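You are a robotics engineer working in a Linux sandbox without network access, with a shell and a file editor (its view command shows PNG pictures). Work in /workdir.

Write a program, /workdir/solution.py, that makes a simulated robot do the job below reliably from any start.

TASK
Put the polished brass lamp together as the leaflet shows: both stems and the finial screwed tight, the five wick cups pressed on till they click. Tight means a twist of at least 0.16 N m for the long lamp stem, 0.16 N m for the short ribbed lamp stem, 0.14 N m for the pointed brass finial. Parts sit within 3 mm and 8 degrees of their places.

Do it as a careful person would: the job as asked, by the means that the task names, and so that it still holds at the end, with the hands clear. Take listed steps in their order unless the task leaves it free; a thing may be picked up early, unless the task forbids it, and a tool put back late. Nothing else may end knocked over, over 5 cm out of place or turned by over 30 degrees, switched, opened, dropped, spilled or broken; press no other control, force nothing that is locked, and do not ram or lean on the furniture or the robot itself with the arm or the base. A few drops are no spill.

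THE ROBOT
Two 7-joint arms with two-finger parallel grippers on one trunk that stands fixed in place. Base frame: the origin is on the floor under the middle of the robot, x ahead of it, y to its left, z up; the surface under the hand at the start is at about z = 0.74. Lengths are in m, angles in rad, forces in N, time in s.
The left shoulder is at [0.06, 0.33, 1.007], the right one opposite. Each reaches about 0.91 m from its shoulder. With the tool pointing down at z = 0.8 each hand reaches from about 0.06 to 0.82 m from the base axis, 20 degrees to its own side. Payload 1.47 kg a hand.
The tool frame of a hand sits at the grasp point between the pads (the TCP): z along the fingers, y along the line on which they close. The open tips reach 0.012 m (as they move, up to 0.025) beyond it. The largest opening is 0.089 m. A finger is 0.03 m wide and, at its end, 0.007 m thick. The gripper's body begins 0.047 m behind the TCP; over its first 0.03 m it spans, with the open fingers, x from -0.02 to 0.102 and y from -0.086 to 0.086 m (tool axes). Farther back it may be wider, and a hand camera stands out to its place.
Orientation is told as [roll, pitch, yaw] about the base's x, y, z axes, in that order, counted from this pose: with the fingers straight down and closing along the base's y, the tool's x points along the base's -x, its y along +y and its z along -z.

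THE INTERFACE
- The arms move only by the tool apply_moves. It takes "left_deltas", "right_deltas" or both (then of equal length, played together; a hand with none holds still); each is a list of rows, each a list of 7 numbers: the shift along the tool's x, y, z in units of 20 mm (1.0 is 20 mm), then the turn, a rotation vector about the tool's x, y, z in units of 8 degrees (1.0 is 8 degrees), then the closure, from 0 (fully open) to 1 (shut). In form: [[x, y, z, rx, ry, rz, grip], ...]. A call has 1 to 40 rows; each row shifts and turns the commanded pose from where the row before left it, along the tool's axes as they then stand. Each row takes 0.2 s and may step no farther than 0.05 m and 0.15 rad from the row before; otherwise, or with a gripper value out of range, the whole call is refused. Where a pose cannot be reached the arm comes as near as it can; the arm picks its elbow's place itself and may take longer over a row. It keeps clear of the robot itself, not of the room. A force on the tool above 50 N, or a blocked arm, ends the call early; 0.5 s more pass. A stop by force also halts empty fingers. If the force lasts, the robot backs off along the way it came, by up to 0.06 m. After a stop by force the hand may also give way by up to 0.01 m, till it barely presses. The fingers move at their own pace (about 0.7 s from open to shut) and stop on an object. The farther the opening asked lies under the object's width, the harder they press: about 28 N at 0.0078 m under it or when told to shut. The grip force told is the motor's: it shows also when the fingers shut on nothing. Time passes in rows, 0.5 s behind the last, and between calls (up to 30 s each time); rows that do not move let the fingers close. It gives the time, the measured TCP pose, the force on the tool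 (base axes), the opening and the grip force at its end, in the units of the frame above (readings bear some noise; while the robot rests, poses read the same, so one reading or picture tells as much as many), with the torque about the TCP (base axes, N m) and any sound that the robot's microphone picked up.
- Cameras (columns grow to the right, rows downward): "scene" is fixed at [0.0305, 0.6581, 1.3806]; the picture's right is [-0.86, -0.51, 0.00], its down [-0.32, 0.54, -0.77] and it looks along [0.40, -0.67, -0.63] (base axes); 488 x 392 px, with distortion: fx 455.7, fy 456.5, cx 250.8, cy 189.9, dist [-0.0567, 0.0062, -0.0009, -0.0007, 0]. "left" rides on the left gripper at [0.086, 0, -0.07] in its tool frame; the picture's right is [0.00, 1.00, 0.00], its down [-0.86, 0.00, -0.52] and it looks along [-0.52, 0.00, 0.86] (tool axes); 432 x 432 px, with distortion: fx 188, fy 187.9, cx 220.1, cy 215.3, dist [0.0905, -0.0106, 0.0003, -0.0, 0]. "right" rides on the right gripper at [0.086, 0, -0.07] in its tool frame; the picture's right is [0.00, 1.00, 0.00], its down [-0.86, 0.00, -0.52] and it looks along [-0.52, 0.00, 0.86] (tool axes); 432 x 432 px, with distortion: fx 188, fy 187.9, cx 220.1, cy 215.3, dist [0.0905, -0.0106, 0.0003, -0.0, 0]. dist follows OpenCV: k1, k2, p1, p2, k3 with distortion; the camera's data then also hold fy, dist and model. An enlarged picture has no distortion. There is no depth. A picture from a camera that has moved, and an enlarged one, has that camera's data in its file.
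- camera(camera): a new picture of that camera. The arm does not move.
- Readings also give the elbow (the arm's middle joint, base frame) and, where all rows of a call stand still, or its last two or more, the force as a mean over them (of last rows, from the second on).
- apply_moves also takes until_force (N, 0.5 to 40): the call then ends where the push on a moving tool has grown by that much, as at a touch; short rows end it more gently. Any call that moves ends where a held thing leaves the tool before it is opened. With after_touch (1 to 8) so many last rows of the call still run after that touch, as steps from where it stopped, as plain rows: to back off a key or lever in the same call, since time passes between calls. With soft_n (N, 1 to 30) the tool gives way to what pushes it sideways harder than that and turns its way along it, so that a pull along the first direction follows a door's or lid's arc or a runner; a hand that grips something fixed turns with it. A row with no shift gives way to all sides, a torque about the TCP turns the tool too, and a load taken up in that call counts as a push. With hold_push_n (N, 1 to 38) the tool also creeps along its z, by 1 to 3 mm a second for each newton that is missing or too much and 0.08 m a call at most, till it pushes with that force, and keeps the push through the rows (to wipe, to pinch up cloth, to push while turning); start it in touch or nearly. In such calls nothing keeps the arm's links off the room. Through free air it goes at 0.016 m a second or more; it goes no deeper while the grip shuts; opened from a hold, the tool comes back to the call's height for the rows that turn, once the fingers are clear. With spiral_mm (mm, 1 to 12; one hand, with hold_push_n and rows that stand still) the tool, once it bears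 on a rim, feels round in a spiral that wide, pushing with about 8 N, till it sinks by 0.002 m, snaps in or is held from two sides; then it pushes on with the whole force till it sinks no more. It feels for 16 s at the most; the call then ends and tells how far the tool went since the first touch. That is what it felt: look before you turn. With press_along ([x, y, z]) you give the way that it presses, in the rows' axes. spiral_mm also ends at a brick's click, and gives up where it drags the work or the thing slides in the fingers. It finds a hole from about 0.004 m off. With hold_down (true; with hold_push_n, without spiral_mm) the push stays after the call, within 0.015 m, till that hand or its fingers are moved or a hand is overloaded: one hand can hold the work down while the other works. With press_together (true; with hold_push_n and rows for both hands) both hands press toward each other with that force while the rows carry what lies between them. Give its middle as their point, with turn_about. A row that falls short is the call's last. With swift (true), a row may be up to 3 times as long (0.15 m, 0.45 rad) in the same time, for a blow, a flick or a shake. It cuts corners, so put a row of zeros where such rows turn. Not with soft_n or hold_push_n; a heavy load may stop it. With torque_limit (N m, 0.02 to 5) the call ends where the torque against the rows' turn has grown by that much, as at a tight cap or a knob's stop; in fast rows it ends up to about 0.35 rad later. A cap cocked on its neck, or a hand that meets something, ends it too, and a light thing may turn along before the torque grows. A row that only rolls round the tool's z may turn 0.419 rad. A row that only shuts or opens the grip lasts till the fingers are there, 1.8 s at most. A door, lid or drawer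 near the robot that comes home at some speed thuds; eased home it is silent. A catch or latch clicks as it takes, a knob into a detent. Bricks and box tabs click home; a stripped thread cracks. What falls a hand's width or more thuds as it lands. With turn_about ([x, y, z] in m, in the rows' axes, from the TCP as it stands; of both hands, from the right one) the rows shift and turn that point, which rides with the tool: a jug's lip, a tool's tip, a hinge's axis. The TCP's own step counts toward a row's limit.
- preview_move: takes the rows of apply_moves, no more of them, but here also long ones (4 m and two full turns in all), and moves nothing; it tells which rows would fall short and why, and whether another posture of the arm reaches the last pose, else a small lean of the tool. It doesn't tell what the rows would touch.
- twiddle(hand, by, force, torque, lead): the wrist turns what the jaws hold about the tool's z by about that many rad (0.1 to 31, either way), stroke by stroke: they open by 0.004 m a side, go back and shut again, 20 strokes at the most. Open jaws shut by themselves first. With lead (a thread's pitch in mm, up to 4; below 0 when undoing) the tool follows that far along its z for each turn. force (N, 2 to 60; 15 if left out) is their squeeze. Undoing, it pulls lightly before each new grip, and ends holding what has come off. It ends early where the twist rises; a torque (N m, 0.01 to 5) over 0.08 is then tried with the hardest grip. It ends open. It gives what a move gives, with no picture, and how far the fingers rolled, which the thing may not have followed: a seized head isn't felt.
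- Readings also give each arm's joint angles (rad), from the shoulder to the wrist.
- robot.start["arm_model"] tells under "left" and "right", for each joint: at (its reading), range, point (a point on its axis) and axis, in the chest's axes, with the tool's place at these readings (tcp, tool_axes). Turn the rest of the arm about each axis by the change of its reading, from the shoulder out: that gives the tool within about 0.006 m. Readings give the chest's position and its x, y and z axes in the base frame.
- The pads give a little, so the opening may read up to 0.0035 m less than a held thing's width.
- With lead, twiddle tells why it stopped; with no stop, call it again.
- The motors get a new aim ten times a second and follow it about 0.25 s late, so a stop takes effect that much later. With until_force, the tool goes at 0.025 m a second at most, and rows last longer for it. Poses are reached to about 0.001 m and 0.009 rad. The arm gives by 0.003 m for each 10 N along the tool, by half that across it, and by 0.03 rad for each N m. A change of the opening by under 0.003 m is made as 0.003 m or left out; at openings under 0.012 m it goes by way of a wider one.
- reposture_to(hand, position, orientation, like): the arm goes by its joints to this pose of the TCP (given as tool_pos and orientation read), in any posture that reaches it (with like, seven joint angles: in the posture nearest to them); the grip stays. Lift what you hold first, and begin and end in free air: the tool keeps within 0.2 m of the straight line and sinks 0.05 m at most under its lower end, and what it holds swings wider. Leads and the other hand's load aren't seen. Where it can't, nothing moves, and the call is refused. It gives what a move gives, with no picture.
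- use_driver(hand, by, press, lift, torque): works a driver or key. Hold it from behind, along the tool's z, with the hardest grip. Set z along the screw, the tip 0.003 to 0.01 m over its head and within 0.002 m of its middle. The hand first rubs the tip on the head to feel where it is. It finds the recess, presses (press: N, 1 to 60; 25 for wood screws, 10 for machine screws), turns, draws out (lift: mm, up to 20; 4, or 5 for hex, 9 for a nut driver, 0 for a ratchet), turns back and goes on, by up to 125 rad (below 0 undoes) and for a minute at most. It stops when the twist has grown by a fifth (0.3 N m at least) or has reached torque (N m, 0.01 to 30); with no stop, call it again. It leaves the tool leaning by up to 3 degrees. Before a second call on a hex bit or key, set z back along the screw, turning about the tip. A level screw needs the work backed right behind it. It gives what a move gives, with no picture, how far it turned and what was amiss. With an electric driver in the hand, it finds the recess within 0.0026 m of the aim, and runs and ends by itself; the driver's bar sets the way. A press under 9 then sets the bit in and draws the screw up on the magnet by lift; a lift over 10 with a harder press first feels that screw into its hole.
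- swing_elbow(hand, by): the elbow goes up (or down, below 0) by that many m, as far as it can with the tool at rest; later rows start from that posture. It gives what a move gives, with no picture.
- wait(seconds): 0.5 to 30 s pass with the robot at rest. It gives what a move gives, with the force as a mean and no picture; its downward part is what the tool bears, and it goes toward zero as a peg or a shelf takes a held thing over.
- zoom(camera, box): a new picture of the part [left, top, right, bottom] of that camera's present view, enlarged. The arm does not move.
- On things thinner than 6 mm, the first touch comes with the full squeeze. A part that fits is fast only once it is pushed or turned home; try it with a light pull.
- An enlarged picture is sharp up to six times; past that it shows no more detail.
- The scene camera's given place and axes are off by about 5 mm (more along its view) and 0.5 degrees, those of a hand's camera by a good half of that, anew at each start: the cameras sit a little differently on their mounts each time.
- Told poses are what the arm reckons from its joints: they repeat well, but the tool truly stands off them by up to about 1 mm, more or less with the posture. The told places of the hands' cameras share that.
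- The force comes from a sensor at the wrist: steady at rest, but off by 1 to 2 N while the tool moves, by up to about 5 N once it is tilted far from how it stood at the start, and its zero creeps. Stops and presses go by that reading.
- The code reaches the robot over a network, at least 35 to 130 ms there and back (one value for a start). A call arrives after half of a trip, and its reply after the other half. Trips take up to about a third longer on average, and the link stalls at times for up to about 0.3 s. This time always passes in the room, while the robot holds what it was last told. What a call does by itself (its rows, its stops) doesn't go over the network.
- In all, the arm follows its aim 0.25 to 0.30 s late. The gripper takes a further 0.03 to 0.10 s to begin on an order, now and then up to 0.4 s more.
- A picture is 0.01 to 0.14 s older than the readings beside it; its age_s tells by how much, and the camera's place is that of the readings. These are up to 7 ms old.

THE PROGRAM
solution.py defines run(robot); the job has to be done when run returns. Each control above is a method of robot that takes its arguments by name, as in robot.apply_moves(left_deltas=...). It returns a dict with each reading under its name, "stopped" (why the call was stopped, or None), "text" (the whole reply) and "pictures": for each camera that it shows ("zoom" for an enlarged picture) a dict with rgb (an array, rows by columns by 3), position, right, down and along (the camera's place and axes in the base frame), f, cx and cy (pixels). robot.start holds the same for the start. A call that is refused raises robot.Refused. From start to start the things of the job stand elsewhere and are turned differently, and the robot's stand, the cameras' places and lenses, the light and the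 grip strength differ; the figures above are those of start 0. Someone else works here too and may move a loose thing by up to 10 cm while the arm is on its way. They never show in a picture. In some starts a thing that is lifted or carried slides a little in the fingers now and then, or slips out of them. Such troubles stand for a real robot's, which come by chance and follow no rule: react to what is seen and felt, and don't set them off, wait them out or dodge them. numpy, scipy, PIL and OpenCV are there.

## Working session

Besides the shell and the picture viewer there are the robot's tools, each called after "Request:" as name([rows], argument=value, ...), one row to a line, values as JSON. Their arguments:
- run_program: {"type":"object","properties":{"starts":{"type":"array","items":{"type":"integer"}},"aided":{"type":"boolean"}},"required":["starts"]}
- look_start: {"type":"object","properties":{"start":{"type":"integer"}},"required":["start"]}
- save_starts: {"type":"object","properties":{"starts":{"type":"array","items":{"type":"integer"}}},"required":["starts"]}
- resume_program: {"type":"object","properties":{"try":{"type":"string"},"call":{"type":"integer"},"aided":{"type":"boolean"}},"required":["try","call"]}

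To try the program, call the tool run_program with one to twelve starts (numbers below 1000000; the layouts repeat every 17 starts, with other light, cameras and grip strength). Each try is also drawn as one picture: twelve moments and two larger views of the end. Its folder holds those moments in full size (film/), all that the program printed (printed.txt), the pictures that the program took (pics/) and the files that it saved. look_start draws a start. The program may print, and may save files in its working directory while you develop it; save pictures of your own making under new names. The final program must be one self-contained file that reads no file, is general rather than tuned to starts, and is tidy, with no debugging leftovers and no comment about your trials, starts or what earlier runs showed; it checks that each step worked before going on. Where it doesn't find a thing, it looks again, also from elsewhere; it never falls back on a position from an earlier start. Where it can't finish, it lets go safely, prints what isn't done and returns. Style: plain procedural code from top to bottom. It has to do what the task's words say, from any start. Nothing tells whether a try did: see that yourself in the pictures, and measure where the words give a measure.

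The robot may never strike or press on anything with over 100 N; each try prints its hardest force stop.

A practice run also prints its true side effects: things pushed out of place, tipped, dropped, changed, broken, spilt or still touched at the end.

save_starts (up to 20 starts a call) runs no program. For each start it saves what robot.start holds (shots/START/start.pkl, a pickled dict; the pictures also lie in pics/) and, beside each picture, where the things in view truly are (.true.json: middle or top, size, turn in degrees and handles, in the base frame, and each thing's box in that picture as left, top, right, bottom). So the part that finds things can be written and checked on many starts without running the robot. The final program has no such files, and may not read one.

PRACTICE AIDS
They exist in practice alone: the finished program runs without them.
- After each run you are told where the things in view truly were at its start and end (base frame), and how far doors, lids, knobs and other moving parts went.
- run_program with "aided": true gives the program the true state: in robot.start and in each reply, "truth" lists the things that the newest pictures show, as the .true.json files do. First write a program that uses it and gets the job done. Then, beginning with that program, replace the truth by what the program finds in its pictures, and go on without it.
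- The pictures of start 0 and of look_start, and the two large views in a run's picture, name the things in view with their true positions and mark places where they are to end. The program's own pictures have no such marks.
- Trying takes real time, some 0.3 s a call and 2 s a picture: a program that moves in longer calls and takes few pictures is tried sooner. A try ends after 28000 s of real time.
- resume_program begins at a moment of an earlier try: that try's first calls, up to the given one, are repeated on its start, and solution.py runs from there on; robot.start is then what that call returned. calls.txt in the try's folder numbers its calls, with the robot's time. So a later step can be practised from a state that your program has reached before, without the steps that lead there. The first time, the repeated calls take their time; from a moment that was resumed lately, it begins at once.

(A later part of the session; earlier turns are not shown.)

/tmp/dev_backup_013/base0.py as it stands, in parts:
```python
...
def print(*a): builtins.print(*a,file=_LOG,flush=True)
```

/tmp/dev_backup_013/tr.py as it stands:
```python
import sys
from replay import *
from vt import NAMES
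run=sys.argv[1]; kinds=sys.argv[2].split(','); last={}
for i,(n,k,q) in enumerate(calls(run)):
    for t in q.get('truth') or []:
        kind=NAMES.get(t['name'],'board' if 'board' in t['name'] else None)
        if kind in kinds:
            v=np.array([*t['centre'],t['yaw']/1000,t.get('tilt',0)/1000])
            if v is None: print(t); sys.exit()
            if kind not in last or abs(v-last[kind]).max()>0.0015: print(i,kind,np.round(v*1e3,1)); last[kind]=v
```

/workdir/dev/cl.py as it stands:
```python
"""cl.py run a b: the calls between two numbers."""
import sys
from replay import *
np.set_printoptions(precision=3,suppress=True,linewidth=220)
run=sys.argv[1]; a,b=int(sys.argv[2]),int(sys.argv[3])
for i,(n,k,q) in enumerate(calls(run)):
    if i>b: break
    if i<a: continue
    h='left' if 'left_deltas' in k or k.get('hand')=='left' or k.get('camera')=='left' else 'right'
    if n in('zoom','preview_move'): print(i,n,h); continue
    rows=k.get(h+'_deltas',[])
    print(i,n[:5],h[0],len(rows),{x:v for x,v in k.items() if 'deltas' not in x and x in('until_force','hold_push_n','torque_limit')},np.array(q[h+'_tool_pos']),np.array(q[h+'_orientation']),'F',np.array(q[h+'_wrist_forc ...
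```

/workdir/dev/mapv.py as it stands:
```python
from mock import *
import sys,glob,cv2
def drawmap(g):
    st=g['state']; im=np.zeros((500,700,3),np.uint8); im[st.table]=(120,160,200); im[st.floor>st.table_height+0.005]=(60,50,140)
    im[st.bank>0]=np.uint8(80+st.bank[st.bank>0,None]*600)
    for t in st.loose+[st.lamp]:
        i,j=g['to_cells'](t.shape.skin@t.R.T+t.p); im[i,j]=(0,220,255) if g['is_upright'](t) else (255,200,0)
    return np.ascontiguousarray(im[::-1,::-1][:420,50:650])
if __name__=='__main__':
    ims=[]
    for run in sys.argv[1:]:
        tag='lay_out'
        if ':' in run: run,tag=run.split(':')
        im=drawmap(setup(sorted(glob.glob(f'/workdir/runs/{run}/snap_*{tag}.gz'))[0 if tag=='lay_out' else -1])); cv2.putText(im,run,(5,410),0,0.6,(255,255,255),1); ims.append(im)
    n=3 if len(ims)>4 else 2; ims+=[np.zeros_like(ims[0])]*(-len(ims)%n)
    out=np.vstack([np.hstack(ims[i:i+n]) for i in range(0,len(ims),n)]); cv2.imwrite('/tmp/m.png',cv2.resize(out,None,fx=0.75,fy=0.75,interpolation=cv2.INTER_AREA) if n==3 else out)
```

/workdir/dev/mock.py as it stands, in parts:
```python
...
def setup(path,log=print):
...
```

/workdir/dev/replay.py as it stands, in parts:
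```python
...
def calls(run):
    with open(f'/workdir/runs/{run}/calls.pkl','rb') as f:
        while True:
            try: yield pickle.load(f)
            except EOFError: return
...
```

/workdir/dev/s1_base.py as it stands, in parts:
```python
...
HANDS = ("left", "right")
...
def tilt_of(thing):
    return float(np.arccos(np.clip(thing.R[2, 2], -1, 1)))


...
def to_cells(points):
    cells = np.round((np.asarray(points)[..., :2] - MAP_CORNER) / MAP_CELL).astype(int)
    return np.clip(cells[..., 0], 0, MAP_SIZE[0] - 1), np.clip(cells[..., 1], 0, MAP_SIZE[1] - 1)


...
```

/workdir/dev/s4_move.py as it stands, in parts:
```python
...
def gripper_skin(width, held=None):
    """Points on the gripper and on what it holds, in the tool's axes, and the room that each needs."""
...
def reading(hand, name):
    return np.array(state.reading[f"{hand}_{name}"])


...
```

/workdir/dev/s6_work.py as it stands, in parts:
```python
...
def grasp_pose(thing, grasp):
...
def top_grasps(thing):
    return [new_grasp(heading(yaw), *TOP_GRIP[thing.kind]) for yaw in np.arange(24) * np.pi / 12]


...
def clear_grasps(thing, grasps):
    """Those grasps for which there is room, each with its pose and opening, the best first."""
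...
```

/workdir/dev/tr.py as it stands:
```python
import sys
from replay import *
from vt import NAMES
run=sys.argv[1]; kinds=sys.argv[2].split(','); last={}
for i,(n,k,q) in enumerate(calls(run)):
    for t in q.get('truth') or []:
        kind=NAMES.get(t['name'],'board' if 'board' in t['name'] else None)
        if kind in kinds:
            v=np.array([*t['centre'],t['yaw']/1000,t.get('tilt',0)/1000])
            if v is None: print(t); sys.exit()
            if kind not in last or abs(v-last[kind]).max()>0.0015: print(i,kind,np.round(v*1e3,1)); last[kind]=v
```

```bash
cd /workdir/dev; for s in 31 32 42; do echo == $s; python3 tr.py 015_start$s foot | awk 'NR%2==1' | head -14; grep "PUT" ../runs/015_start$s/dev.txt | awk '{printf "%s:%s ",$1,$3}'; echo; done
```

```text
== 31
0 foot [479.  60. 799.  90.   0.]
367 foot [475.  57. 799.  87.   0.]
375 foot [476.  59. 799.  73.   0.]
671 foot [471.  73. 799.  59.   0.]
367/315:dish 416/342:bead 548/432:long 584/458:ring 621/486:bead 775/597:short 828/637:cup 904/688:cup 961/738:cup 1011/779:cup 1093/854:cup 1137/886:bowl 1323/1013:finial 
== 32
0 foot [429.  60. 799.  90.   0.]
708 foot [438.  77. 799.  74.   0.]
379/342:dish 422/374:bead 556/465:long 590/490:ring 631/523:bead 771/619:short 848/668:cup 928/724:cup 992/772:cup 1048/818:cup 1108/865:cup 1149/896:bowl 1325/1019:finial 
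== 42
0 foot [429.  10. 799.  90.   0.]
722 foot [438.  16. 799.  75.   0.]
501/404:dish 538/433:bead 691/537:long 735/569:ring 774/599:bead 913/693:short 986/734:cup 1063/784:cup 1119/829:cup 1178/875:cup 1234/916:cup 1291/948:bowl 1458/1059:finial 
```

View /workdir/runs/015_start42/film.png

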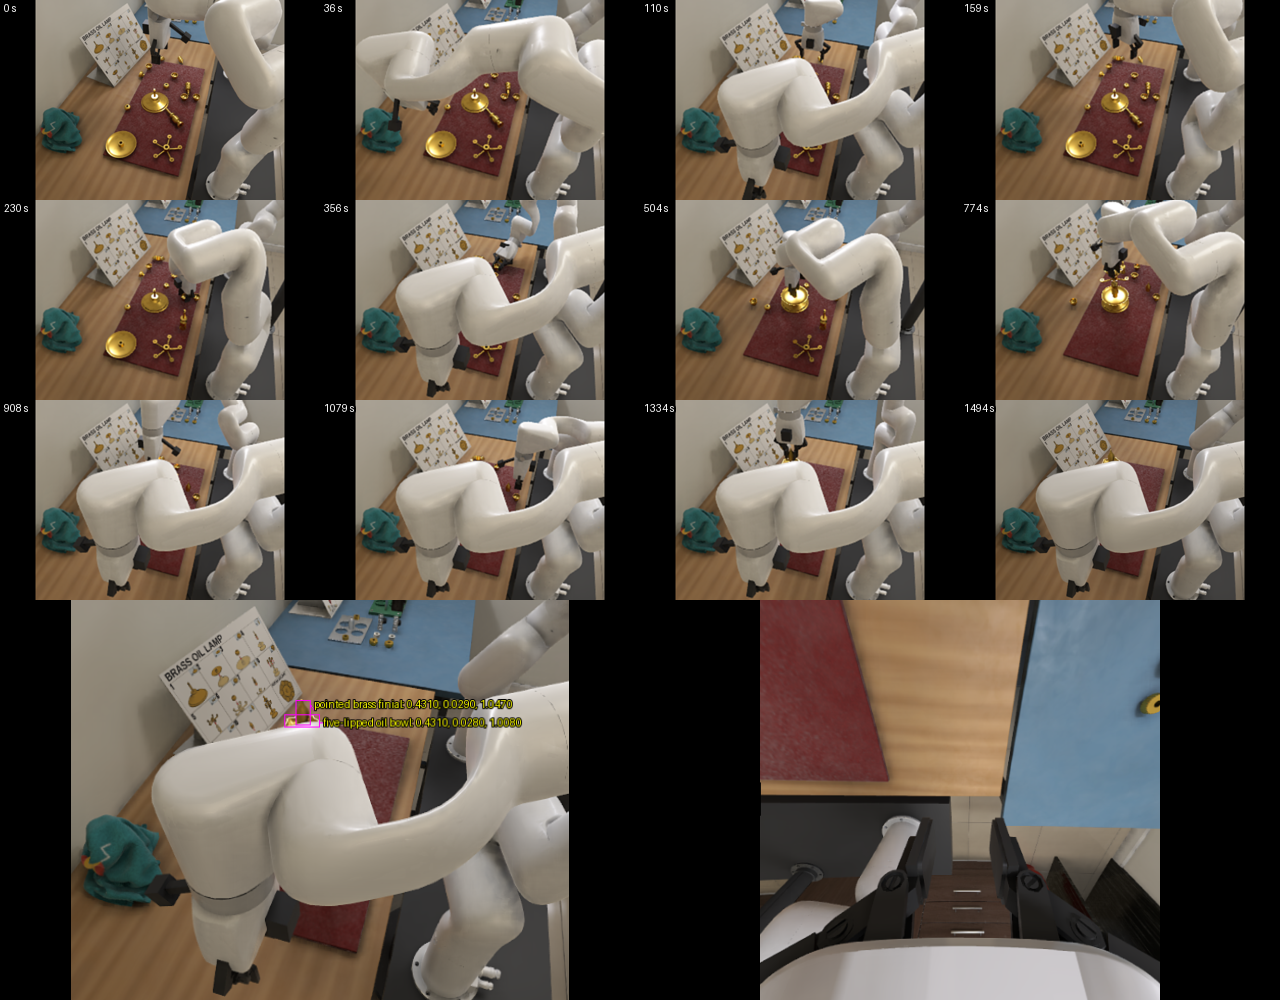

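```bash
cd /workdir; python3 -c "
import cv2; im=cv2.imread('start0/pics/000_scene.png'); print(im.shape); cv2.imwrite('/tmp/m.png',cv2.resize(im,None,fx=2,fy=2,interpolation=cv2.INTER_CUBIC))"; cd dev; python3 - <<'E'
from replay import *
for i,(n,k,q) in enumerate(calls('015_start42')):
    if i==0: print([ (t['name'],[x for x in t if x not in('name','centre','size','yaw','tilt','foot_top_z','box')]) for t in q['truth']][:20]); break
E
W=200 ./lg 015_start42 660 700; python3 cl.py 015_start42 632 668 | cut -c1-150
```

```text
(392, 488, 3)
[('wide drip dish', []), ('brass bead', []), ('five-armed lamp ring', []), ('brass bead', []), ('five-lipped oil bowl', []), ('long lamp stem', []), ('short ribbed lamp stem', []), ('small wick cup', []), ('small wick cup', []), ('small wick cup', []), ('small wick cup', []), ('small wick cup', []), ('pointed brass finial', []), ('brass lamp foot', []), ('red felt board', []), ('brass lamp leaflet', [])]
885/670 twist 0.02 3.82 [-1.1 0.2 8.4] -1.83
891/674 twist -0.13 3.95 [-1 -0.3 0] -2.59
904/684 twist -0.15 3.95 [0 -0.1 -0.1] 1.84
911/691 twist 0.23 3.98 [0.4 -2 11.6] 1.71
913/693 twist 0.25 3.98 [0.2 -2.4 11.6] 1.67
913/693 PUT short True
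927/699 reposture right 0 [-0.593 -0.545 0.023 2.25 0.014 1.44 -0.574]
927/699 PICK left cup [0.624 0.068 0.752] t 0
632 apply r 1 {} [0.427 0.01  1.   ] [ 0.007 -0.005  2.169] F [-0.3 -0.2 -0.1] w 0.0392  
633 apply r 11 {} [0.427 0.01  1.002] [-0.002  0.009  0.119] F [-0.8 -0.9  0.1] w 0.0392  
634 apply r 1 {} [0.427 0.01  1.   ] [-0.002  0.009  0.117] F [-0.7 -0.8  0.1] w 0.0392  
635 apply r 1 {} [0.427 0.01  0.998] [-0.002  0.009  0.117] F [-0.6 -0.6  0. ] w 0.0392  
636 apply r 2 {} [0.427 0.01  0.999] [0.    0.009 0.117] F [-0.6 -0.6 -0.1] w 0.0392  
637 apply r 1 {} [0.427 0.01  0.999] [0.    0.009 0.119] F [-0.3  0.6  0. ] w 0.0276  
638 apply r 11 {'torque_limit': 0.15} [0.427 0.011 0.997] [ 0.005 -0.002  2.126] F [-2.  -2.3  0. ] w 0.0276  
639 apply r 1 {} [0.427 0.011 0.997] [ 0.005 -0.002  2.124] F [-0.3 -0.7 -0.1] w 0.0392  
640 apply r 11 {} [0.427 0.011 0.998] [-0.005  0.009  0.117] F [ 0.  -0.6  0.3] w 0.0392  
641 apply r 1 {} [0.427 0.01  0.997] [-0.007  0.009  0.112] F [-0.2 -0.8  0.5] w 0.0392  
642 apply r 1 {} [0.428 0.011 0.998] [0.003 0.002 0.112] F [-0.3 -0.2  0.5] w 0.0392  
643 apply r 1 {} [0.427 0.01  0.997] [0.003 0.002 0.112] F [-0.3 -0.7  0.5] w 0.0392  
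644 apply r 2 {} [0.427 0.01  0.997] [0.003 0.002 0.112] F [-0.1 -0.5  0.4] w 0.0392  
645 apply r 1 {} [0.427 0.01  0.997] [0.003 0.002 0.112] F [-0.5 -0.1  0.6] w 0.028  
646 apply r 11 {'torque_limit': 0.15} [0.427 0.011 0.996] [-0.003 -0.002  2.128] F [-0.1  0.2  0.2] w 0.028  
647 apply r 1 {} [0.427 0.011 0.996] [-0.003 -0.002  2.128] F [-0.5 -0.6  0.3] w 0.0392  
648 apply r 11 {} [0.427 0.011 0.997] [0.009 0.002 0.112] F [-0.6 -0.9 -0.1] w 0.0392  
649 apply r 2 {} [0.427 0.01  0.996] [0.007 0.003 0.106] F [-0.6 -0.7 -0.2] w 0.0392  
650 apply r 1 {} [0.427 0.01  0.996] [0.007 0.003 0.106] F [-0.2 -0.6 -0.3] w 0.028  
651 apply r 11 {'torque_limit': 0.15} [0.427 0.011 0.995] [-0.004 -0.005  2.128] F [-0.6 -0.8 -0.1] w 0.028  
652 apply r 1 {} [0.427 0.011 0.995] [-0.004 -0.003  2.128] F [-0.5 -0.7  0. ] w 0.0392  
653 apply r 11 {} [0.428 0.01  0.995] [0.005 0.002 0.112] F [-0.2 -0.3  0. ] w 0.0392  
654 apply r 1 {} [0.426 0.011 0.996] [0.004 0.002 0.108] F [-0.4 -0.5 -0.2] w 0.0392  
655 apply r 1 {} [0.426 0.011 0.995] [0.004 0.002 0.108] F [-0.6 -0.7  0.1] w 0.0392  
656 apply r 2 {} [0.426 0.011 0.995] [0.004 0.002 0.108] F [-0.4 -0.4  0.1] w 0.0392  
657 apply r 1 {} [0.426 0.01  0.996] [0.003 0.002 0.106] F [-0.6 -2.1  0.4] w 0.028  
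658 apply r 6 {'torque_limit': 0.15} [0.427 0.011 0.995] [-0.002  0.005 -2.204] F [ 0.1 -1.   1.2] w 0.028  
659 apply r 1 {} [0.427 0.011 0.995] [-0.002  0.005 -2.202] F [-0.2 -0.6  0.4] w 0.0392  
660 apply r 7 {} [0.427 0.011 0.995] [0.007 0.    0.45 ] F [-0.5 -0.6 -0.3] w 0.0392  
661 apply r 2 {} [0.427 0.011 0.995] [0.007 0.    0.45 ] F [ 0.  -0.4  0.3] w 0.0392  
662 apply r 1 {} [0.427 0.011 0.995] [0.007 0.    0.45 ] F [ 0.2 -0.6  0.4] w 0.0276  
663 apply r 2 {} [0.427 0.011 0.995] [0.007 0.    0.449] F [-0.2 -1.4  3.9] w 0.0276  
664 apply r 2 {} [0.427 0.011 0.995] [0.007 0.    0.449] F [-0.6 -2.6  7.6] w 0.0276  
665 apply r 2 {} [0.427 0.011 0.995] [0.007 0.    0.449] F [-0.8 -2.9  9.4] w 0.0276  
666 apply r 2 {} [0.427 0.011 0.995] [ 0.007 -0.002  0.449] F [-1.  -3.8 10.8] w 0.0276  
667 apply r 2 {} [0.427 0.011 0.995] [ 0.007 -0.004  0.449] F [ 0.4 -1.1 11.7] w 0.0276  
668 apply r 40 {'torque_limit': 0.11} [0.427 0.011 0.993] [-0.003  0.002  2.779] F [-2.5 -1.8  9.7] w 0.0276  
```

View /tmp/m.png

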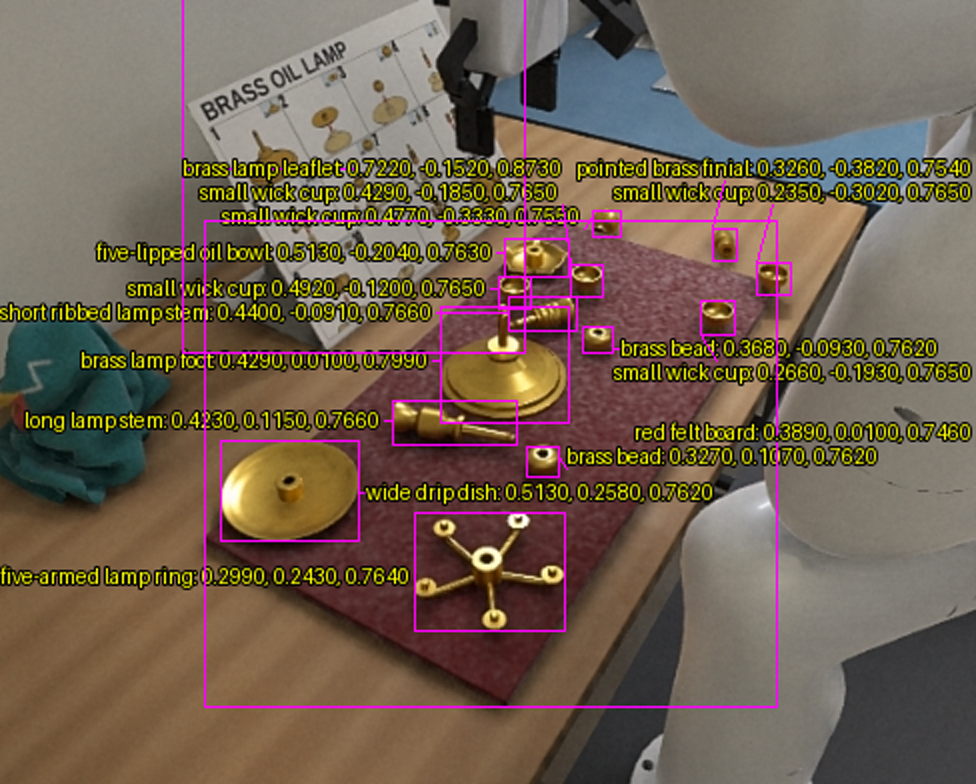

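```bash
cd /workdir/dev; sed -i "s/'w',q\[h+'_grip_width'\]/'T',np.array(q[h+'_ft_torque']).round(2),'w',q[h+'_grip_width']/" cl.py; python3 cl.py 015_start42 668 696 | cut -c1-200; python3 - <<'E'
from replay import *
for i,(n,k,q) in enumerate(calls('015_start42')):
    if 655<i<735:
        for t in q.get('truth') or []:
            if 'short' in t['name']:
                v=(t['centre'],t['yaw'],t['tilt'])
                if v!=globals().get('last'): print(i,v); last=v
E
```

```text
668 apply r 40 {'torque_limit': 0.11} [0.427 0.011 0.993] [-0.003  0.002  2.779] F [-2.5 -1.8  9.7] T [ 0.06 -0.07  0.04] w 0.0276  
669 apply r 6 {'torque_limit': 0.11} [0.427 0.011 0.993] [-0.004 -0.002  2.183] F [-0.9 -0.1  9. ] T [-0.05  0.08  0.04] w 0.0276  
670 apply r 2 {} [0.427 0.011 0.993] [-0.004 -0.002  2.181] F [-1.1 -0.2  8.7] T [-0.03  0.01  0.02] w 0.0276  
671 apply r 2 {} [0.427 0.011 0.993] [-0.004 -0.002  2.181] F [-0.9 -0.5 10.4] T [-0.06  0.07  0.02] w 0.0276  
672 apply r 2 {} [0.427 0.011 0.993] [-0.004 -0.002  2.181] F [-1.3 -1.1 12.1] T [-0.07  0.09  0.01] w 0.0276  
673 apply r 9 {'torque_limit': 0.11} [0.427 0.011 0.993] [-0.002 -0.008  1.386] F [-1.  -0.9  0.4] T [ 0.1  -0.12 -0.14] w 0.0276 stopped in row 9 (right hand): the torque grew by the amount asked; th
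674 apply r 2 {} [0.427 0.011 0.993] [-0.004 -0.008  1.386] F [-1.  -0.7  0.3] T [ 0.08 -0.11 -0.13] w 0.0276  
675 apply r 1 {} [0.427 0.011 0.993] [-0.004 -0.008  1.386] F [-0.4 -0.6  0.4] T [ 0.09 -0.09  0.  ] w 0.0392  
676 apply r 12 {} [0.427 0.011 0.993] [0.009 0.    0.023] F [-0.3 -0.3  0. ] T [ 0.05 -0.07 -0.01] w 0.0392  
677 apply r 2 {} [0.427 0.011 0.993] [0.009 0.    0.021] F [-0.1 -0.5  0.2] T [ 0.08 -0.04  0.  ] w 0.0392  
678 apply r 1 {} [0.427 0.011 0.993] [0.009 0.    0.021] F [ 0.1 -1.3  0.4] T [ 0.07 -0.01  0.  ] w 0.028  
679 apply r 2 {} [0.427 0.011 0.993] [0.009 0.    0.021] F [-0.3 -1.9  4.1] T [ 0.02  0.01 -0.01] w 0.028  
680 apply r 2 {} [0.427 0.011 0.993] [0.009 0.    0.02 ] F [-0.8 -3.2  7.8] T [-0.03  0.04 -0.02] w 0.028  
681 apply r 2 {} [0.427 0.011 0.993] [0.009 0.    0.02 ] F [-1.2 -3.9  9.8] T [-0.06  0.03  0.  ] w 0.028  
682 apply r 2 {} [0.427 0.011 0.993] [0.01  0.    0.021] F [-1.2 -2.5 11. ] T [-0.06  0.07 -0.02] w 0.028  
683 apply r 40 {'torque_limit': 0.11} [0.427 0.011 0.993] [0.009 0.    0.005] F [-0.5 -0.8  0.8] T [ 0.06 -0.05 -0.16] w 0.028 stopped in row 2 (right hand): the torque grew by the amount asked; the c
684 apply r 2 {} [0.427 0.011 0.993] [0.01  0.    0.005] F [-0.1 -0.6  0.1] T [ 0.07 -0.02 -0.15] w 0.028  
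685 apply r 2 {} [0.427 0.011 0.993] [0.009 0.    0.005] F [-0.7 -1.8  3.8] T [ 0.04 -0.02 -0.14] w 0.028  
686 apply r 2 {} [0.427 0.011 0.993] [0.009 0.    0.005] F [-1.1 -3.   7.4] T [-0.02  0.03 -0.12] w 0.028  
687 apply r 2 {} [0.427 0.011 0.993] [0.009 0.    0.005] F [-1.3 -3.6  9.5] T [-0.07  0.04 -0.1 ] w 0.028  
688 apply r 2 {} [0.427 0.011 0.993] [0.01  0.    0.007] F [-1.4 -2.3 10.6] T [-0.04  0.06 -0.11] w 0.028  
689 apply r 2 {} [0.427 0.011 0.993] [ 0.012 -0.002  0.007] F [ 0.3 -1.3 11.7] T [-0.1   0.07 -0.07] w 0.028  
690 apply r 4 {} [0.427 0.011 0.993] [ 0.014 -0.002 -0.138] F [ 0.6 -2.6 11.6] T [-0.08 -0.09  0.25] w 0.028  
691 apply r 2 {} [0.427 0.011 0.993] [ 0.014 -0.002 -0.14 ] F [ 0.3 -2.5 11.8] T [-0.07 -0.12  0.23] w 0.028  
692 apply r 2 {} [0.427 0.011 0.993] [ 0.012 -0.002 -0.185] F [ 0.1 -3.  12. ] T [ 0.   -0.17  0.27] w 0.028  
693 apply r 2 {} [0.427 0.011 0.993] [ 0.012 -0.002 -0.187] F [ 0.1 -2.9 11.8] T [ 0.01 -0.16  0.25] w 0.028  
694 apply r 1 {} [0.427 0.011 0.993] [ 0.012 -0.002 -0.185] F [-0.5 -0.7  0.1] T [ 0.11 -0.1   0.  ] w 0.0404  
695 apply r 3 {} [0.427 0.009 1.008] [ 0.014 -0.002 -0.199] F [ 0.3 -0.6 -0.1] T [0.09 0.01 0.01] w 0.0404  
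696 apply r 2 {} [0.427 0.01  1.067] [ 0.005  0.002 -0.187] F [ 0.3 -0.6 -0.3] T [0.09 0.01 0.  ] w 0.0404  
656 ([0.427, 0.01, 0.992], -14.0, 0)
658 ([0.427, 0.01, 0.991], -147.0, 0)
659 ([0.427, 0.01, 0.991], -146.0, 0)
664 ([0.427, 0.011, 0.991], -146.0, 0)
667 ([0.427, 0.01, 0.991], -146.0, 0)
668 ([0.427, 0.011, 0.99], -12.0, 0)
669 ([0.427, 0.011, 0.99], -46.0, 0)
673 ([0.427, 0.011, 0.99], -92.0, 0)
683 ([0.427, 0.011, 0.99], -93.0, 0)
686 ([0.427, 0.011, 0.99], -92.0, 0)
690 ([0.427, 0.011, 0.99], -101.0, 0)
692 ([0.427, 0.011, 0.99], -103.0, 0)
722 ([0.438, 0.016, 0.99], -115.0, 0)
729 ([0.439, 0.016, 0.99], -115.0, 0)
734 ([0.438, 0.016, 0.99], -115.0, 0)
```

```bash
cd /workdir/dev; echo 45; W=220 ./lg 015_start45 1000 1200 'absence'; echo 40;  W=250 ./lg 015_start40 160 215 'absence\|load'; echo 38; W=250 ./lg 015_start38 160 352 'absence\|load\|close\|gripped\|stock ()' | head -24;  echo 39; W=250 ./lg 015_start39 160 452 'absence\|load\|close\|gripped\|stock ()' | head -40
```

```text
45
1271/1004 load [-0.2 -0.1 0.8] ax [-0 0] m 0.682 0.045 abs 0.017 ERR[-3.5 2.1 5.1] t0/2 was ERR[-3.5 2.3 6] t0/2
1271/1004 load [-3 -0.1 5.3] ax [0.011 -0.002] m 0.85 0.051 abs 0.006 ERR[-1.6 0.1 0.7] t1/2 was ERR[-3.5 2.3 6] t0/2
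1271/1005 lamp [0.9 -1.2] yaw -0.022 m 0.967 0.477 abs 0 ERR[-0.2 0.2 0.1] t0/0
1276/1010 lowered 35.6 of 30 [0.4 -0.3] [0.5 -0.6 -0.5]
1296/1011 spiral 6.1 [-4.7 -2.6] None (the right tool went since the first touch: [-0.003, -0.0039, -0.0002])
1298/1012 lowered again 5.6 [3 2.7 -0.4]
1298/1012 PUT bowl True
1306/1018 PICK left finial [0.408 0.307 0.779] t 0
1312/1024 close [-1.4 2.3 -0.1] ax 0 m 0.687 0.069 abs 0.032 ERR[-1.1 0.7 -0.7] t0/0
1321/1031 gripped 26.2  [-0.2 0.5 0.5] [0.1 0.7 1.1]
1333/1042 load [0.1 -0 3] ax [0 0] m 0.778 0.021 abs 0 ERR[-0.3 0.1 -0.4] t0/0 was ERR[-0.2 -0 2.5] t0/0
1333/1042 load [0.1 0 3.5] ax [0.002 -0] m 0.737 0.021 abs 0 ERR[-0.2 0.1 -1] t0/0 was ERR[-0.2 -0 2.5] t0/0
1333/1043 lamp [0.4 -0.5] yaw 0.014 m 0.854 0.358 abs 0.002 ERR[-0.9 0.5 -0.4] t0/0
1339/1048 lowered 12.1 of 8 [0.4 0.1] [0.1 0.4 1.7]
1356/1049 spiral 12.9 [-0.9 4.4] None (the left tool went since the first touch: [-0.0018, 0.0046, 0.0008])
1357/1050 lowered again 12.4 [1.6 -3.1 0.1]
1357/1050 PUT finial False
1363/1056 load [0.1 0 3.7] ax [0 0] m 0.762 0.024 abs 0 ERR[0.1 0.6 -0.6] t1/1 was ERR[0 0.5 3] t1/1
1363/1056 load [-0.8 0.1 4.6] ax [0.012 0] m 0.762 0.024 abs 0 ERR[0.5 0.2 -1.5] t2/1 was ERR[0 0.5 3] t1/1
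1363/1057 lamp [-0 0.4] yaw -0.001 m 0.909 0.332 abs 0.001 ERR[-0.8 1.1 -0.2] t0/0
1367/1059 lowered 12.2 of 8 [0.2 -0.4] [0.7 0 1.1]
1384/1060 spiral 13.2 [1.6 4.1] None (the left tool went since the first touch: [0.0014, 0.0047, 0.001])
1385/1061 lowered again 12.3 [-0.5 -3 0.3]
1385/1061 PUT finial False
1392/1068 load [0.1 0 3.1] ax [0 -0] m 0.7 0.021 abs 0 ERR[-0.9 1.2 -0.4] t0/0 was ERR[-0.8 1.1 2.7] t0/0
1392/1068 load [-0.5 0 4.3] ax [-0.002 -0.001] m 0.727 0.024 abs 0 ERR[-0.4 0.7 -1.5] t0/0 was ERR[-0.8 1.1 2.7] t0/0
1392/1069 lamp [-0.8 -0.3] yaw 0.006 m 0.889 0.336 abs 0.001 ERR[-0.6 1.8 -0.3] t0/0
1398/1074 lowered 12.4 of 8 [0.1 -0.8] [3.1 -2.4 -0.4]
1415/1075 spiral 12.9 [-3.7 -3.3] None (the left tool went since the first touch: [-0.0047, -0.0018, 0.0008])
1416/1076 lowered again 12.5 [4.2 1 1]
1416/1076 PUT finial False
1419/1084 lamp [-0.2 -0.4] yaw 0.008 m 0.916 0.362 abs 0.001 ERR[-0.8 1.4 -0.2] t0/0
1419/1085 load [0.1 0.1 2.9] ax [-0 -0] m 0.611 0.016 abs 0 ERR[-0.5 0.8 0.1] t1/1 was ERR[-0.5 0.7 3] t1/1
1419/1085 load [-0.5 0 4.2] ax [-0.008 -0.001] m 0.667 0.018 abs 0 ERR[0 0.1 -1.1] t1/1 was ERR[-0.5 0.7 3] t1/1
1419/1086 SET DOWN [0.288 -0.052 0.751] (-0.785, [0.005 -0.002 0]) 0
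1435/1091 load [-0 0 2.7] ax [0 -0] m 0.727 0.036 abs 0.001 ERR[-0.2 0.4 0.5] t0/0 was ERR[-0.2 0.4 3.1] t0/0
1435/1091 load [-1.3 0.1 4.5] ax [0.002 -0.003] m 0.778 0.042 abs 0 ERR[0.7 -0.5 -1.4] t0/0 was ERR[-0.2 0.4 3.1] t0/0
1438/1094 down True [0.3 -0.2 0.6]
1450/1100 END real 4379 s cpu 92 s (351448)
40
142/167 calib 133 0.231 [0.9 0 6.2 2.6 3.5 -3 1 -2.5 -1.7 -3.1 -3.4 0.7 -0.5]
142/167 calib 132 0.228 [0.8 -0.1 6.3 2.4 3.6 -3 1 -2.6 -1.7 -3.1 -3.5 0.7 -0.5]
142/167 stock ((dish, [0.491 0.344 0.762], 0, True, 0.966), (bead, [0.251 -0.021 0.761], 0, True, 0.98), (bead, [0.328 0.149 0.762], 0, True, 0.978), (long, [0.619 0.238 0.754], 91, False, 0.926), (ring, [0.288 0.354 0.763], 0, True, 0.855), (short, 
142/167 PICK left short [0.323 0.059 0.766] t 1.63 s 1.19 1 d 0.01 0.006
157/173 close [-0.3 0.3 0] ax 0.007 m 0.804 0.123 abs 0.01 ERR[0.2 -0.4 -0.2] t94/93
166/179 gripped 27.4  [0.1 -0.1 0.2] [0.4 -0.4 0]
168/184 SET DOWN [0.288 -0.076 0.751] (-2.75, [-0.005 1.18 0]) 0
179/192 down True [0.1 0.5 2.9]
182/195 PICK left cup [0.512 -0.025 0.764] t 0
186/197 preview ((left hand would fall short, row 1, 2, 3 (row 1: the arm would meet the other arm; short by 0.031 m and 0.541 rad; another posture of the arm reaches the last pose)))
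186/197 PICK right cup [0.512 -0.025 0.764] t 0
186/198 preview ((left hand would fall short, row 1, 2, 3 (row 1: the arm would meet the other arm; short by 0.119 m and 0.0 rad; another posture of the arm reaches the last pose)))
186/199 preview ((left hand would fall short, row 1, 2, 3, 4 (row 1: the arm would meet the other arm; short by 0.119 m and 0.0 rad; another posture of the arm reaches the last pose)))
186/200 preview ((left hand would fall short, row 1, 2, 3, 4 (row 1: the arm would meet the other arm; short by 0.119 m and 0.0 rad; another posture of the arm reaches the last pose)))
186/201 preview ((left hand would fall short, row 1, 2, 3 (row 1: the arm would meet the other arm; short by 0.119 m and 0.0 rad; another posture of the arm reaches the last pose)))
186/202 preview ((left hand would fall short, row 1, 2, 3, 4, 5 (row 1: the arm would meet the other arm; short by 0.098 m and 0.0 rad; another posture of the arm reaches the last pose)))
186/203 preview ((left hand would fall short, row 1, 2, 3, 4, 5 (row 1: the arm would meet the other arm; short by 0.098 m and 0.0 rad; another posture of the arm reaches the last pose)))
186/204 preview ((left hand would fall short, row 1, 2, 3, 4, 5 (row 1: the arm would meet the other arm; short by 0.098 m and 0.0 rad; no clear posture reaches the last pose from here; it does with the tool turned by [-0.087, -0.035, -0.244] rad))
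186/204 RETRY the left hand found no way out
186/204 PICK left cup [0.512 -0.025 0.764] t 0
192/206 preview ((left hand would fall short, row 1, 2, 3 (row 1: the arm would meet the other arm; short by 0.031 m and 0.541 rad; another posture of the arm reaches the last pose)))
192/206 PICK right cup [0.512 -0.025 0.764] t 0
192/207 preview ((left hand would fall short, row 1, 2, 3 (row 1: the arm would meet the other arm; short by 0.119 m and 0.0 rad; another posture of the arm reaches the last pose)))
192/208 preview ((left hand would fall short, row 1, 2, 3, 4 (row 1: the arm would meet the other arm; short by 0.119 m and 0.0 rad; another posture of the arm reaches the last pose)))
192/209 preview ((left hand would fall short, row 1, 2, 3, 4 (row 1: the arm would meet the other arm; short by 0.119 m and 0.0 rad; another posture of the arm reaches the last pose)))
192/210 preview ((left hand would fall short, row 1, 2, 3 (row 1: the arm would meet the other arm; short by 0.119 m and 0.0 rad; another posture of the arm reaches the last pose)))
192/211 preview ((left hand would fall short, row 1, 2, 3, 4, 5 (row 1: the arm would meet the other arm; short by 0.098 m and 0.0 rad; another posture of the arm reaches the last pose)))
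192/212 preview ((left hand would fall short, row 1, 2, 3, 4, 5 (row 1: the arm would meet the other arm; short by 0.098 m and 0.0 rad; another posture of the arm reaches the last pose)))
192/213 preview ((left hand would fall short, row 1, 2, 3, 4, 5 (row 1: the arm would meet the other arm; short by 0.098 m and 0.0 rad; no clear posture reaches the last pose from here; it does with the tool turned by [-0.087, -0.035, -0.244] rad))
192/213 RETRY the left hand found no way out
192/213 PICK left cup [0.512 -0.025 0.764] t 0
197/215 preview ((left hand would fall short, row 1, 2, 3 (row 1: the arm would meet the other arm; short by 0.031 m and 0.541 rad; another posture of the arm reaches the last pose)))
197/215 PICK right cup [0.512 -0.025 0.764] t 0
38
146/167 calib 132 0.179 [0.4 0.2 5.7 -3.1 2.8 -2.9 1.1 0.7 0.5 -2.2 5.9 0.4 0.1]
146/167 calib 133 0.176 [0.4 0.1 5.7 -3.3 2.7 -2.9 1.1 0.7 0.5 -2.2 6 0.3 0.2]
146/167 stock ((dish, [0.668 0.249 0.762], 0, True, 0.957), (bead, [0.481 -0.036 0.762], 0, True, 0.974), (bead, [0.716 -0.148 0.75], 0, True, 0.796), (long, [0.693 -0.067 0.767], 91, False, 0.915), (ring, [0.454 0.195 0.764], 0, True, 0.889), (short
161/171 reposture left 0 [-0.541 -0.543 -0.016 2.24 -0.009 1.44 -0.55]
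161/171 PICK left long [0.693 -0.067 0.767] t 1.6 s 1.25 1 d 0.004 0
187/189 SET DOWN [0.576 0.14 0.752] (-2.36, [-0.001 1.25 0]) 0
196/197 down True [-0.6 -0.3 -0.2]
199/200 PICK right short [0.472 -0.109 0.766] t 1.63 s 1.19 1 d 0.01 0.003
210/204 reposture left 0 [-0.539 -0.545 -0.016 2.25 -0.009 1.44 -0.555]
227/219 SET DOWN [0.408 -0.124 0.752] (2.75, [-0.002 1.17 0]) 0
238/227 down True [0.1 0 0.9]
249/234 reposture right 0 [-0.579 -0.543 0.017 2.25 0.005 1.44 -0.569]
249/234 PICK right cup [0.423 -0.037 0.765] t 0.001
273/249 SET DOWN [0.336 -0.028 0.74] (0.393, [-0.001 -0.002 0]) 0
281/257 down True [0.4 0.3 -1]
284/260 PICK right bead [0.716 -0.148 0.75] t 0 s 0.1 1 d 0.005 -0.004
305/276 SET DOWN [0.672 -0.196 0.752] (3.14, [-0 0.104 0]) 0
313/284 down True [0.4 0 0.1]
316/287 PICK right finial [0.417 -0.211 0.766] t 1.57 s 1.13 1 d 0.009 0.006
336/302 SET DOWN [0.456 -0.196 0.752] (-2.36, [0 1.14 -0]) 0
347/310 down True [0.2 -0.4 0.6]
350/313 PICK right cup [0.517 -0.385 0.753] t 0.001 s 0.1 1 d 0.012 0.003
373/329 RETRY the fingers missed the cup
381/348 stock ((cup, [0.456 -0.444 0.753], 0, True, 0.97)) missing ()
39
148/166 calib 140 0.163 [2.7 2 -0.5 4 0.5 -5.8 1 -1.4 -2.9 -1.3 0.1 1.1 -0.2]
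148/166 calib 142 0.164 [2.7 2 -0.5 4 0.6 -5.8 1 -1.4 -2.9 -1.4 0 1 -0.2]
148/166 stock ((dish, [0.584 0.247 0.762], 0, True, 0.962), (bead, [0.355 0.127 0.762], 0, True, 0.971), (bead, [0.338 -0.031 0.762], 0, True, 0.98), (long, [0.475 0.142 0.767], 91, False, 0.944), (ring, [0.354 0.245 0.763], 0, True, 0.89), (short, [
158/169 PICK right long [0.475 0.142 0.767] t 1.59 s 1.33 1 d 0.01 0
185/187 RETRY no place was found for the long
187/194 lamp [0.3 0.4] yaw 0.016 m 0.942 0.388 abs 0 ERR[0.2 0.1 -0.4] t0/0
187/197 SET DOWN [0.408 -0.46 0.74] (-1.96, [0.001 -0.254 0]) 1.6
200/205 down True [-0.2 -0.2 0.1]
213/227 stock ((long, [0.41 -0.461 0.753], 91, False, 0.983)) missing ()
213/227 PICK right finial [0.42 -0.15 0.765] t 1.57 s 1.13 1 d 0.009 0.006
236/245 preview ((right hand would fall short, row 7, 8, 9, 10, 11 (row 7: the arm would meet the robot's body; short by 0.005 m and 0.349 rad; another posture of the arm reaches the last pose)))
236/246 preview ((right hand would fall short, row 7, 8, 9, 10, 11 (row 7: the arm would meet the robot's body; short by 0.005 m and 0.227 rad; another posture of the arm reaches the last pose)))
236/247 preview ((right hand would fall short, row 7, 8, 11 (row 7: the arm would meet the robot's body; short by 0.001 m and 0.07 rad; another posture of the arm reaches the last pose)))
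236/248 preview ((right hand would fall short, row 7, 8, 9, 10, 11, 12, 13 (row 7: the arm would meet the robot's body; short by 0.006 m and 0.349 rad; another posture of the arm reaches the last pose)))
236/249 SET DOWN [0.504 -0.172 0.752] (-2.36, [-0.001 1.13 0]) 0
256/256 down True [-0 0.6 0.5]
269/263 reposture right 1 [-0.583 -0.541 0.016 2.24 0.007 1.44 -0.569]
269/263 PICK right short [0.638 -0.08 0.753] t 1.62 s 2.22 1 d 0.009 -0.004
291/280 SET DOWN [0.408 -0.196 0.752] (-1.57, [-0.002 0.64 0]) 1.6
300/289 down True [-0.1 -0.4 1.2]
314/311 stock ((short, [0.408 -0.196 0.765], 94, False, 0.874)) missing ()
320/314 PICK right short [0.408 -0.196 0.765] t 1.64 s 1.04 1 d 0.01 0.006
341/329 SET DOWN [0.408 -0.22 0.752] (1.57, [-0 1.03 0]) 0
353/336 down True [-0.3 0.4 1.9]
362/342 PICK right cup [0.364 -0.334 0.754] t 1.17 s 0.565 1 d 0.01 0
387/360 SET DOWN [0.36 -0.292 0.752] (-1.57, [0.008 0.561 -0]) 0
399/368 down True [-0.5 1 2.3]
408/374 PICK right long [0.41 -0.461 0.753] t 1.59 s 0.992 1 d 0.01 0.006
429/391 SET DOWN [0.384 -0.484 0.74] (-2.36, [-0 0.99 0]) 0
438/399 down True [0 -0.1 1.6]
447/405 RETRY no grip on the dish was found
```

```bash
cd /workdir/dev; cat > d10.py <<'E'
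from mock import *
import sys,glob
run,kind=sys.argv[1],sys.argv[2]
path=sorted(glob.glob(f'/workdir/runs/{run}/snap_*_mount.gz'))[-1]
g=setup(path); st=g['state']; globals().update({k:v for k,v in g.items() if not k.startswith('__') and k not in('print',)})
np.set_printoptions(precision=3)
thing=[t for t in st.loose if t.kind==kind][0]
print(thing.p,tilt_of(thing),'lamp',st.lamp.p,{h:reading(h,'joint angles') for h in HANDS})
gs=clear_grasps(thing,top_grasps(thing)); print(len(gs))
pose=grasp_pose(thing,top_grasps(thing)[0]); sk=gripper_skin(0.038); pts=sk.points@pose[1].T+pose[0]; m=pts[:,2]-sk.padding-st.ground[to_cells(pts)]; k=m.argmin(); print(m[k],pts[k])
E
python3 d10.py 015_start38 dish; python3 d10.py 015_start39 dish; python3 mapv.py 015_start38 015_start39 015_start40 015_start42
```

```text
[0.668 0.249 0.752] 0.002537909874566299 lamp [ 0.579 -0.04   0.752] {'left': array([-0.536, -0.546, -0.019,  2.248, -0.012,  1.436, -0.553]), 'right': array([-0.585, -0.541,  0.017,  2.244,  0.01 ,  1.44 , -0.574])}
0
-0.219122520635316 [0.655 0.284 0.805]
[0.584 0.247 0.752] 0.004694677158153485 lamp [0.479 0.01  0.752] {'left': array([ 0.126,  0.159, -0.065,  1.609,  0.007,  1.374,  1.634]), 'right': array([-0.738, -0.545,  0.133,  2.239,  0.068,  1.447, -0.634])}
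0
0.000649346595197664 [0.599 0.224 0.759]
```

View /tmp/m.png

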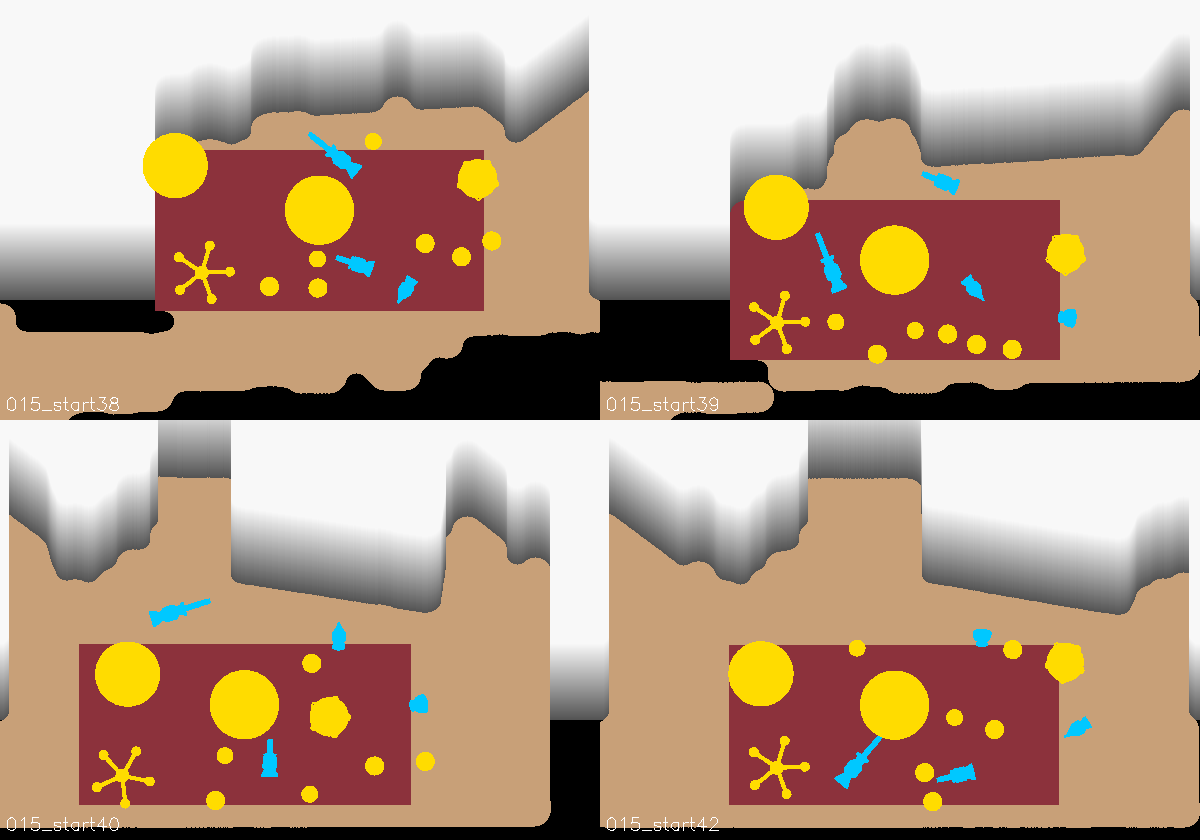

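```bash
cd /workdir; ls dev; wc -l dev/s*.py; ls runs | tail -30
```

```text
base0.py
build.sh
cl.py
d1.py
d10.py
d2.py
d3.py
d4.py
d5.py
d6.py
d7.py
d8.py
d9.py
dev.txt
dev_tail.py
e1.py
e2.py
e3.py
e30.py
e31.py
e32.py
e4.py
e5.py
e6.py
e7.py
ed.py
getviews.py
kin0.py
lg
mapv.py
mem.py
mksnap.py
mock.py
mont.py
pic.py
prof.py
replay.py
rnd.py
rv.py
s1_base.py
s2_see.py
s3_find.py
s4_move.py
s5_look.py
s6_work.py
s7_lamp.py
slide.py
snaps
t1.py
t2.py
t3.py
t4.py
t5.py
t6.py
t7.py
tr.py
vt.py
wob.py
  184 dev/s1_base.py
  208 dev/s2_see.py
  186 dev/s3_find.py
  372 dev/s4_move.py
  187 dev/s5_look.py
  353 dev/s6_work.py
  426 dev/s7_lamp.py
   28 dev/slide.py
 1944 total
011_start3
011_start4
011_start5
011_start6
011_start7
011_start8
012_start17
013_start18
013_start19
013_start20
013_start21
014_start21
014_start22
014_start23
014_start24
014_start25
014_start26
014_start27
014_start28
014_start29
015_start30
015_start31
015_start32
015_start33
015_start38
015_start39
015_start40
015_start42
015_start44
015_start45
```

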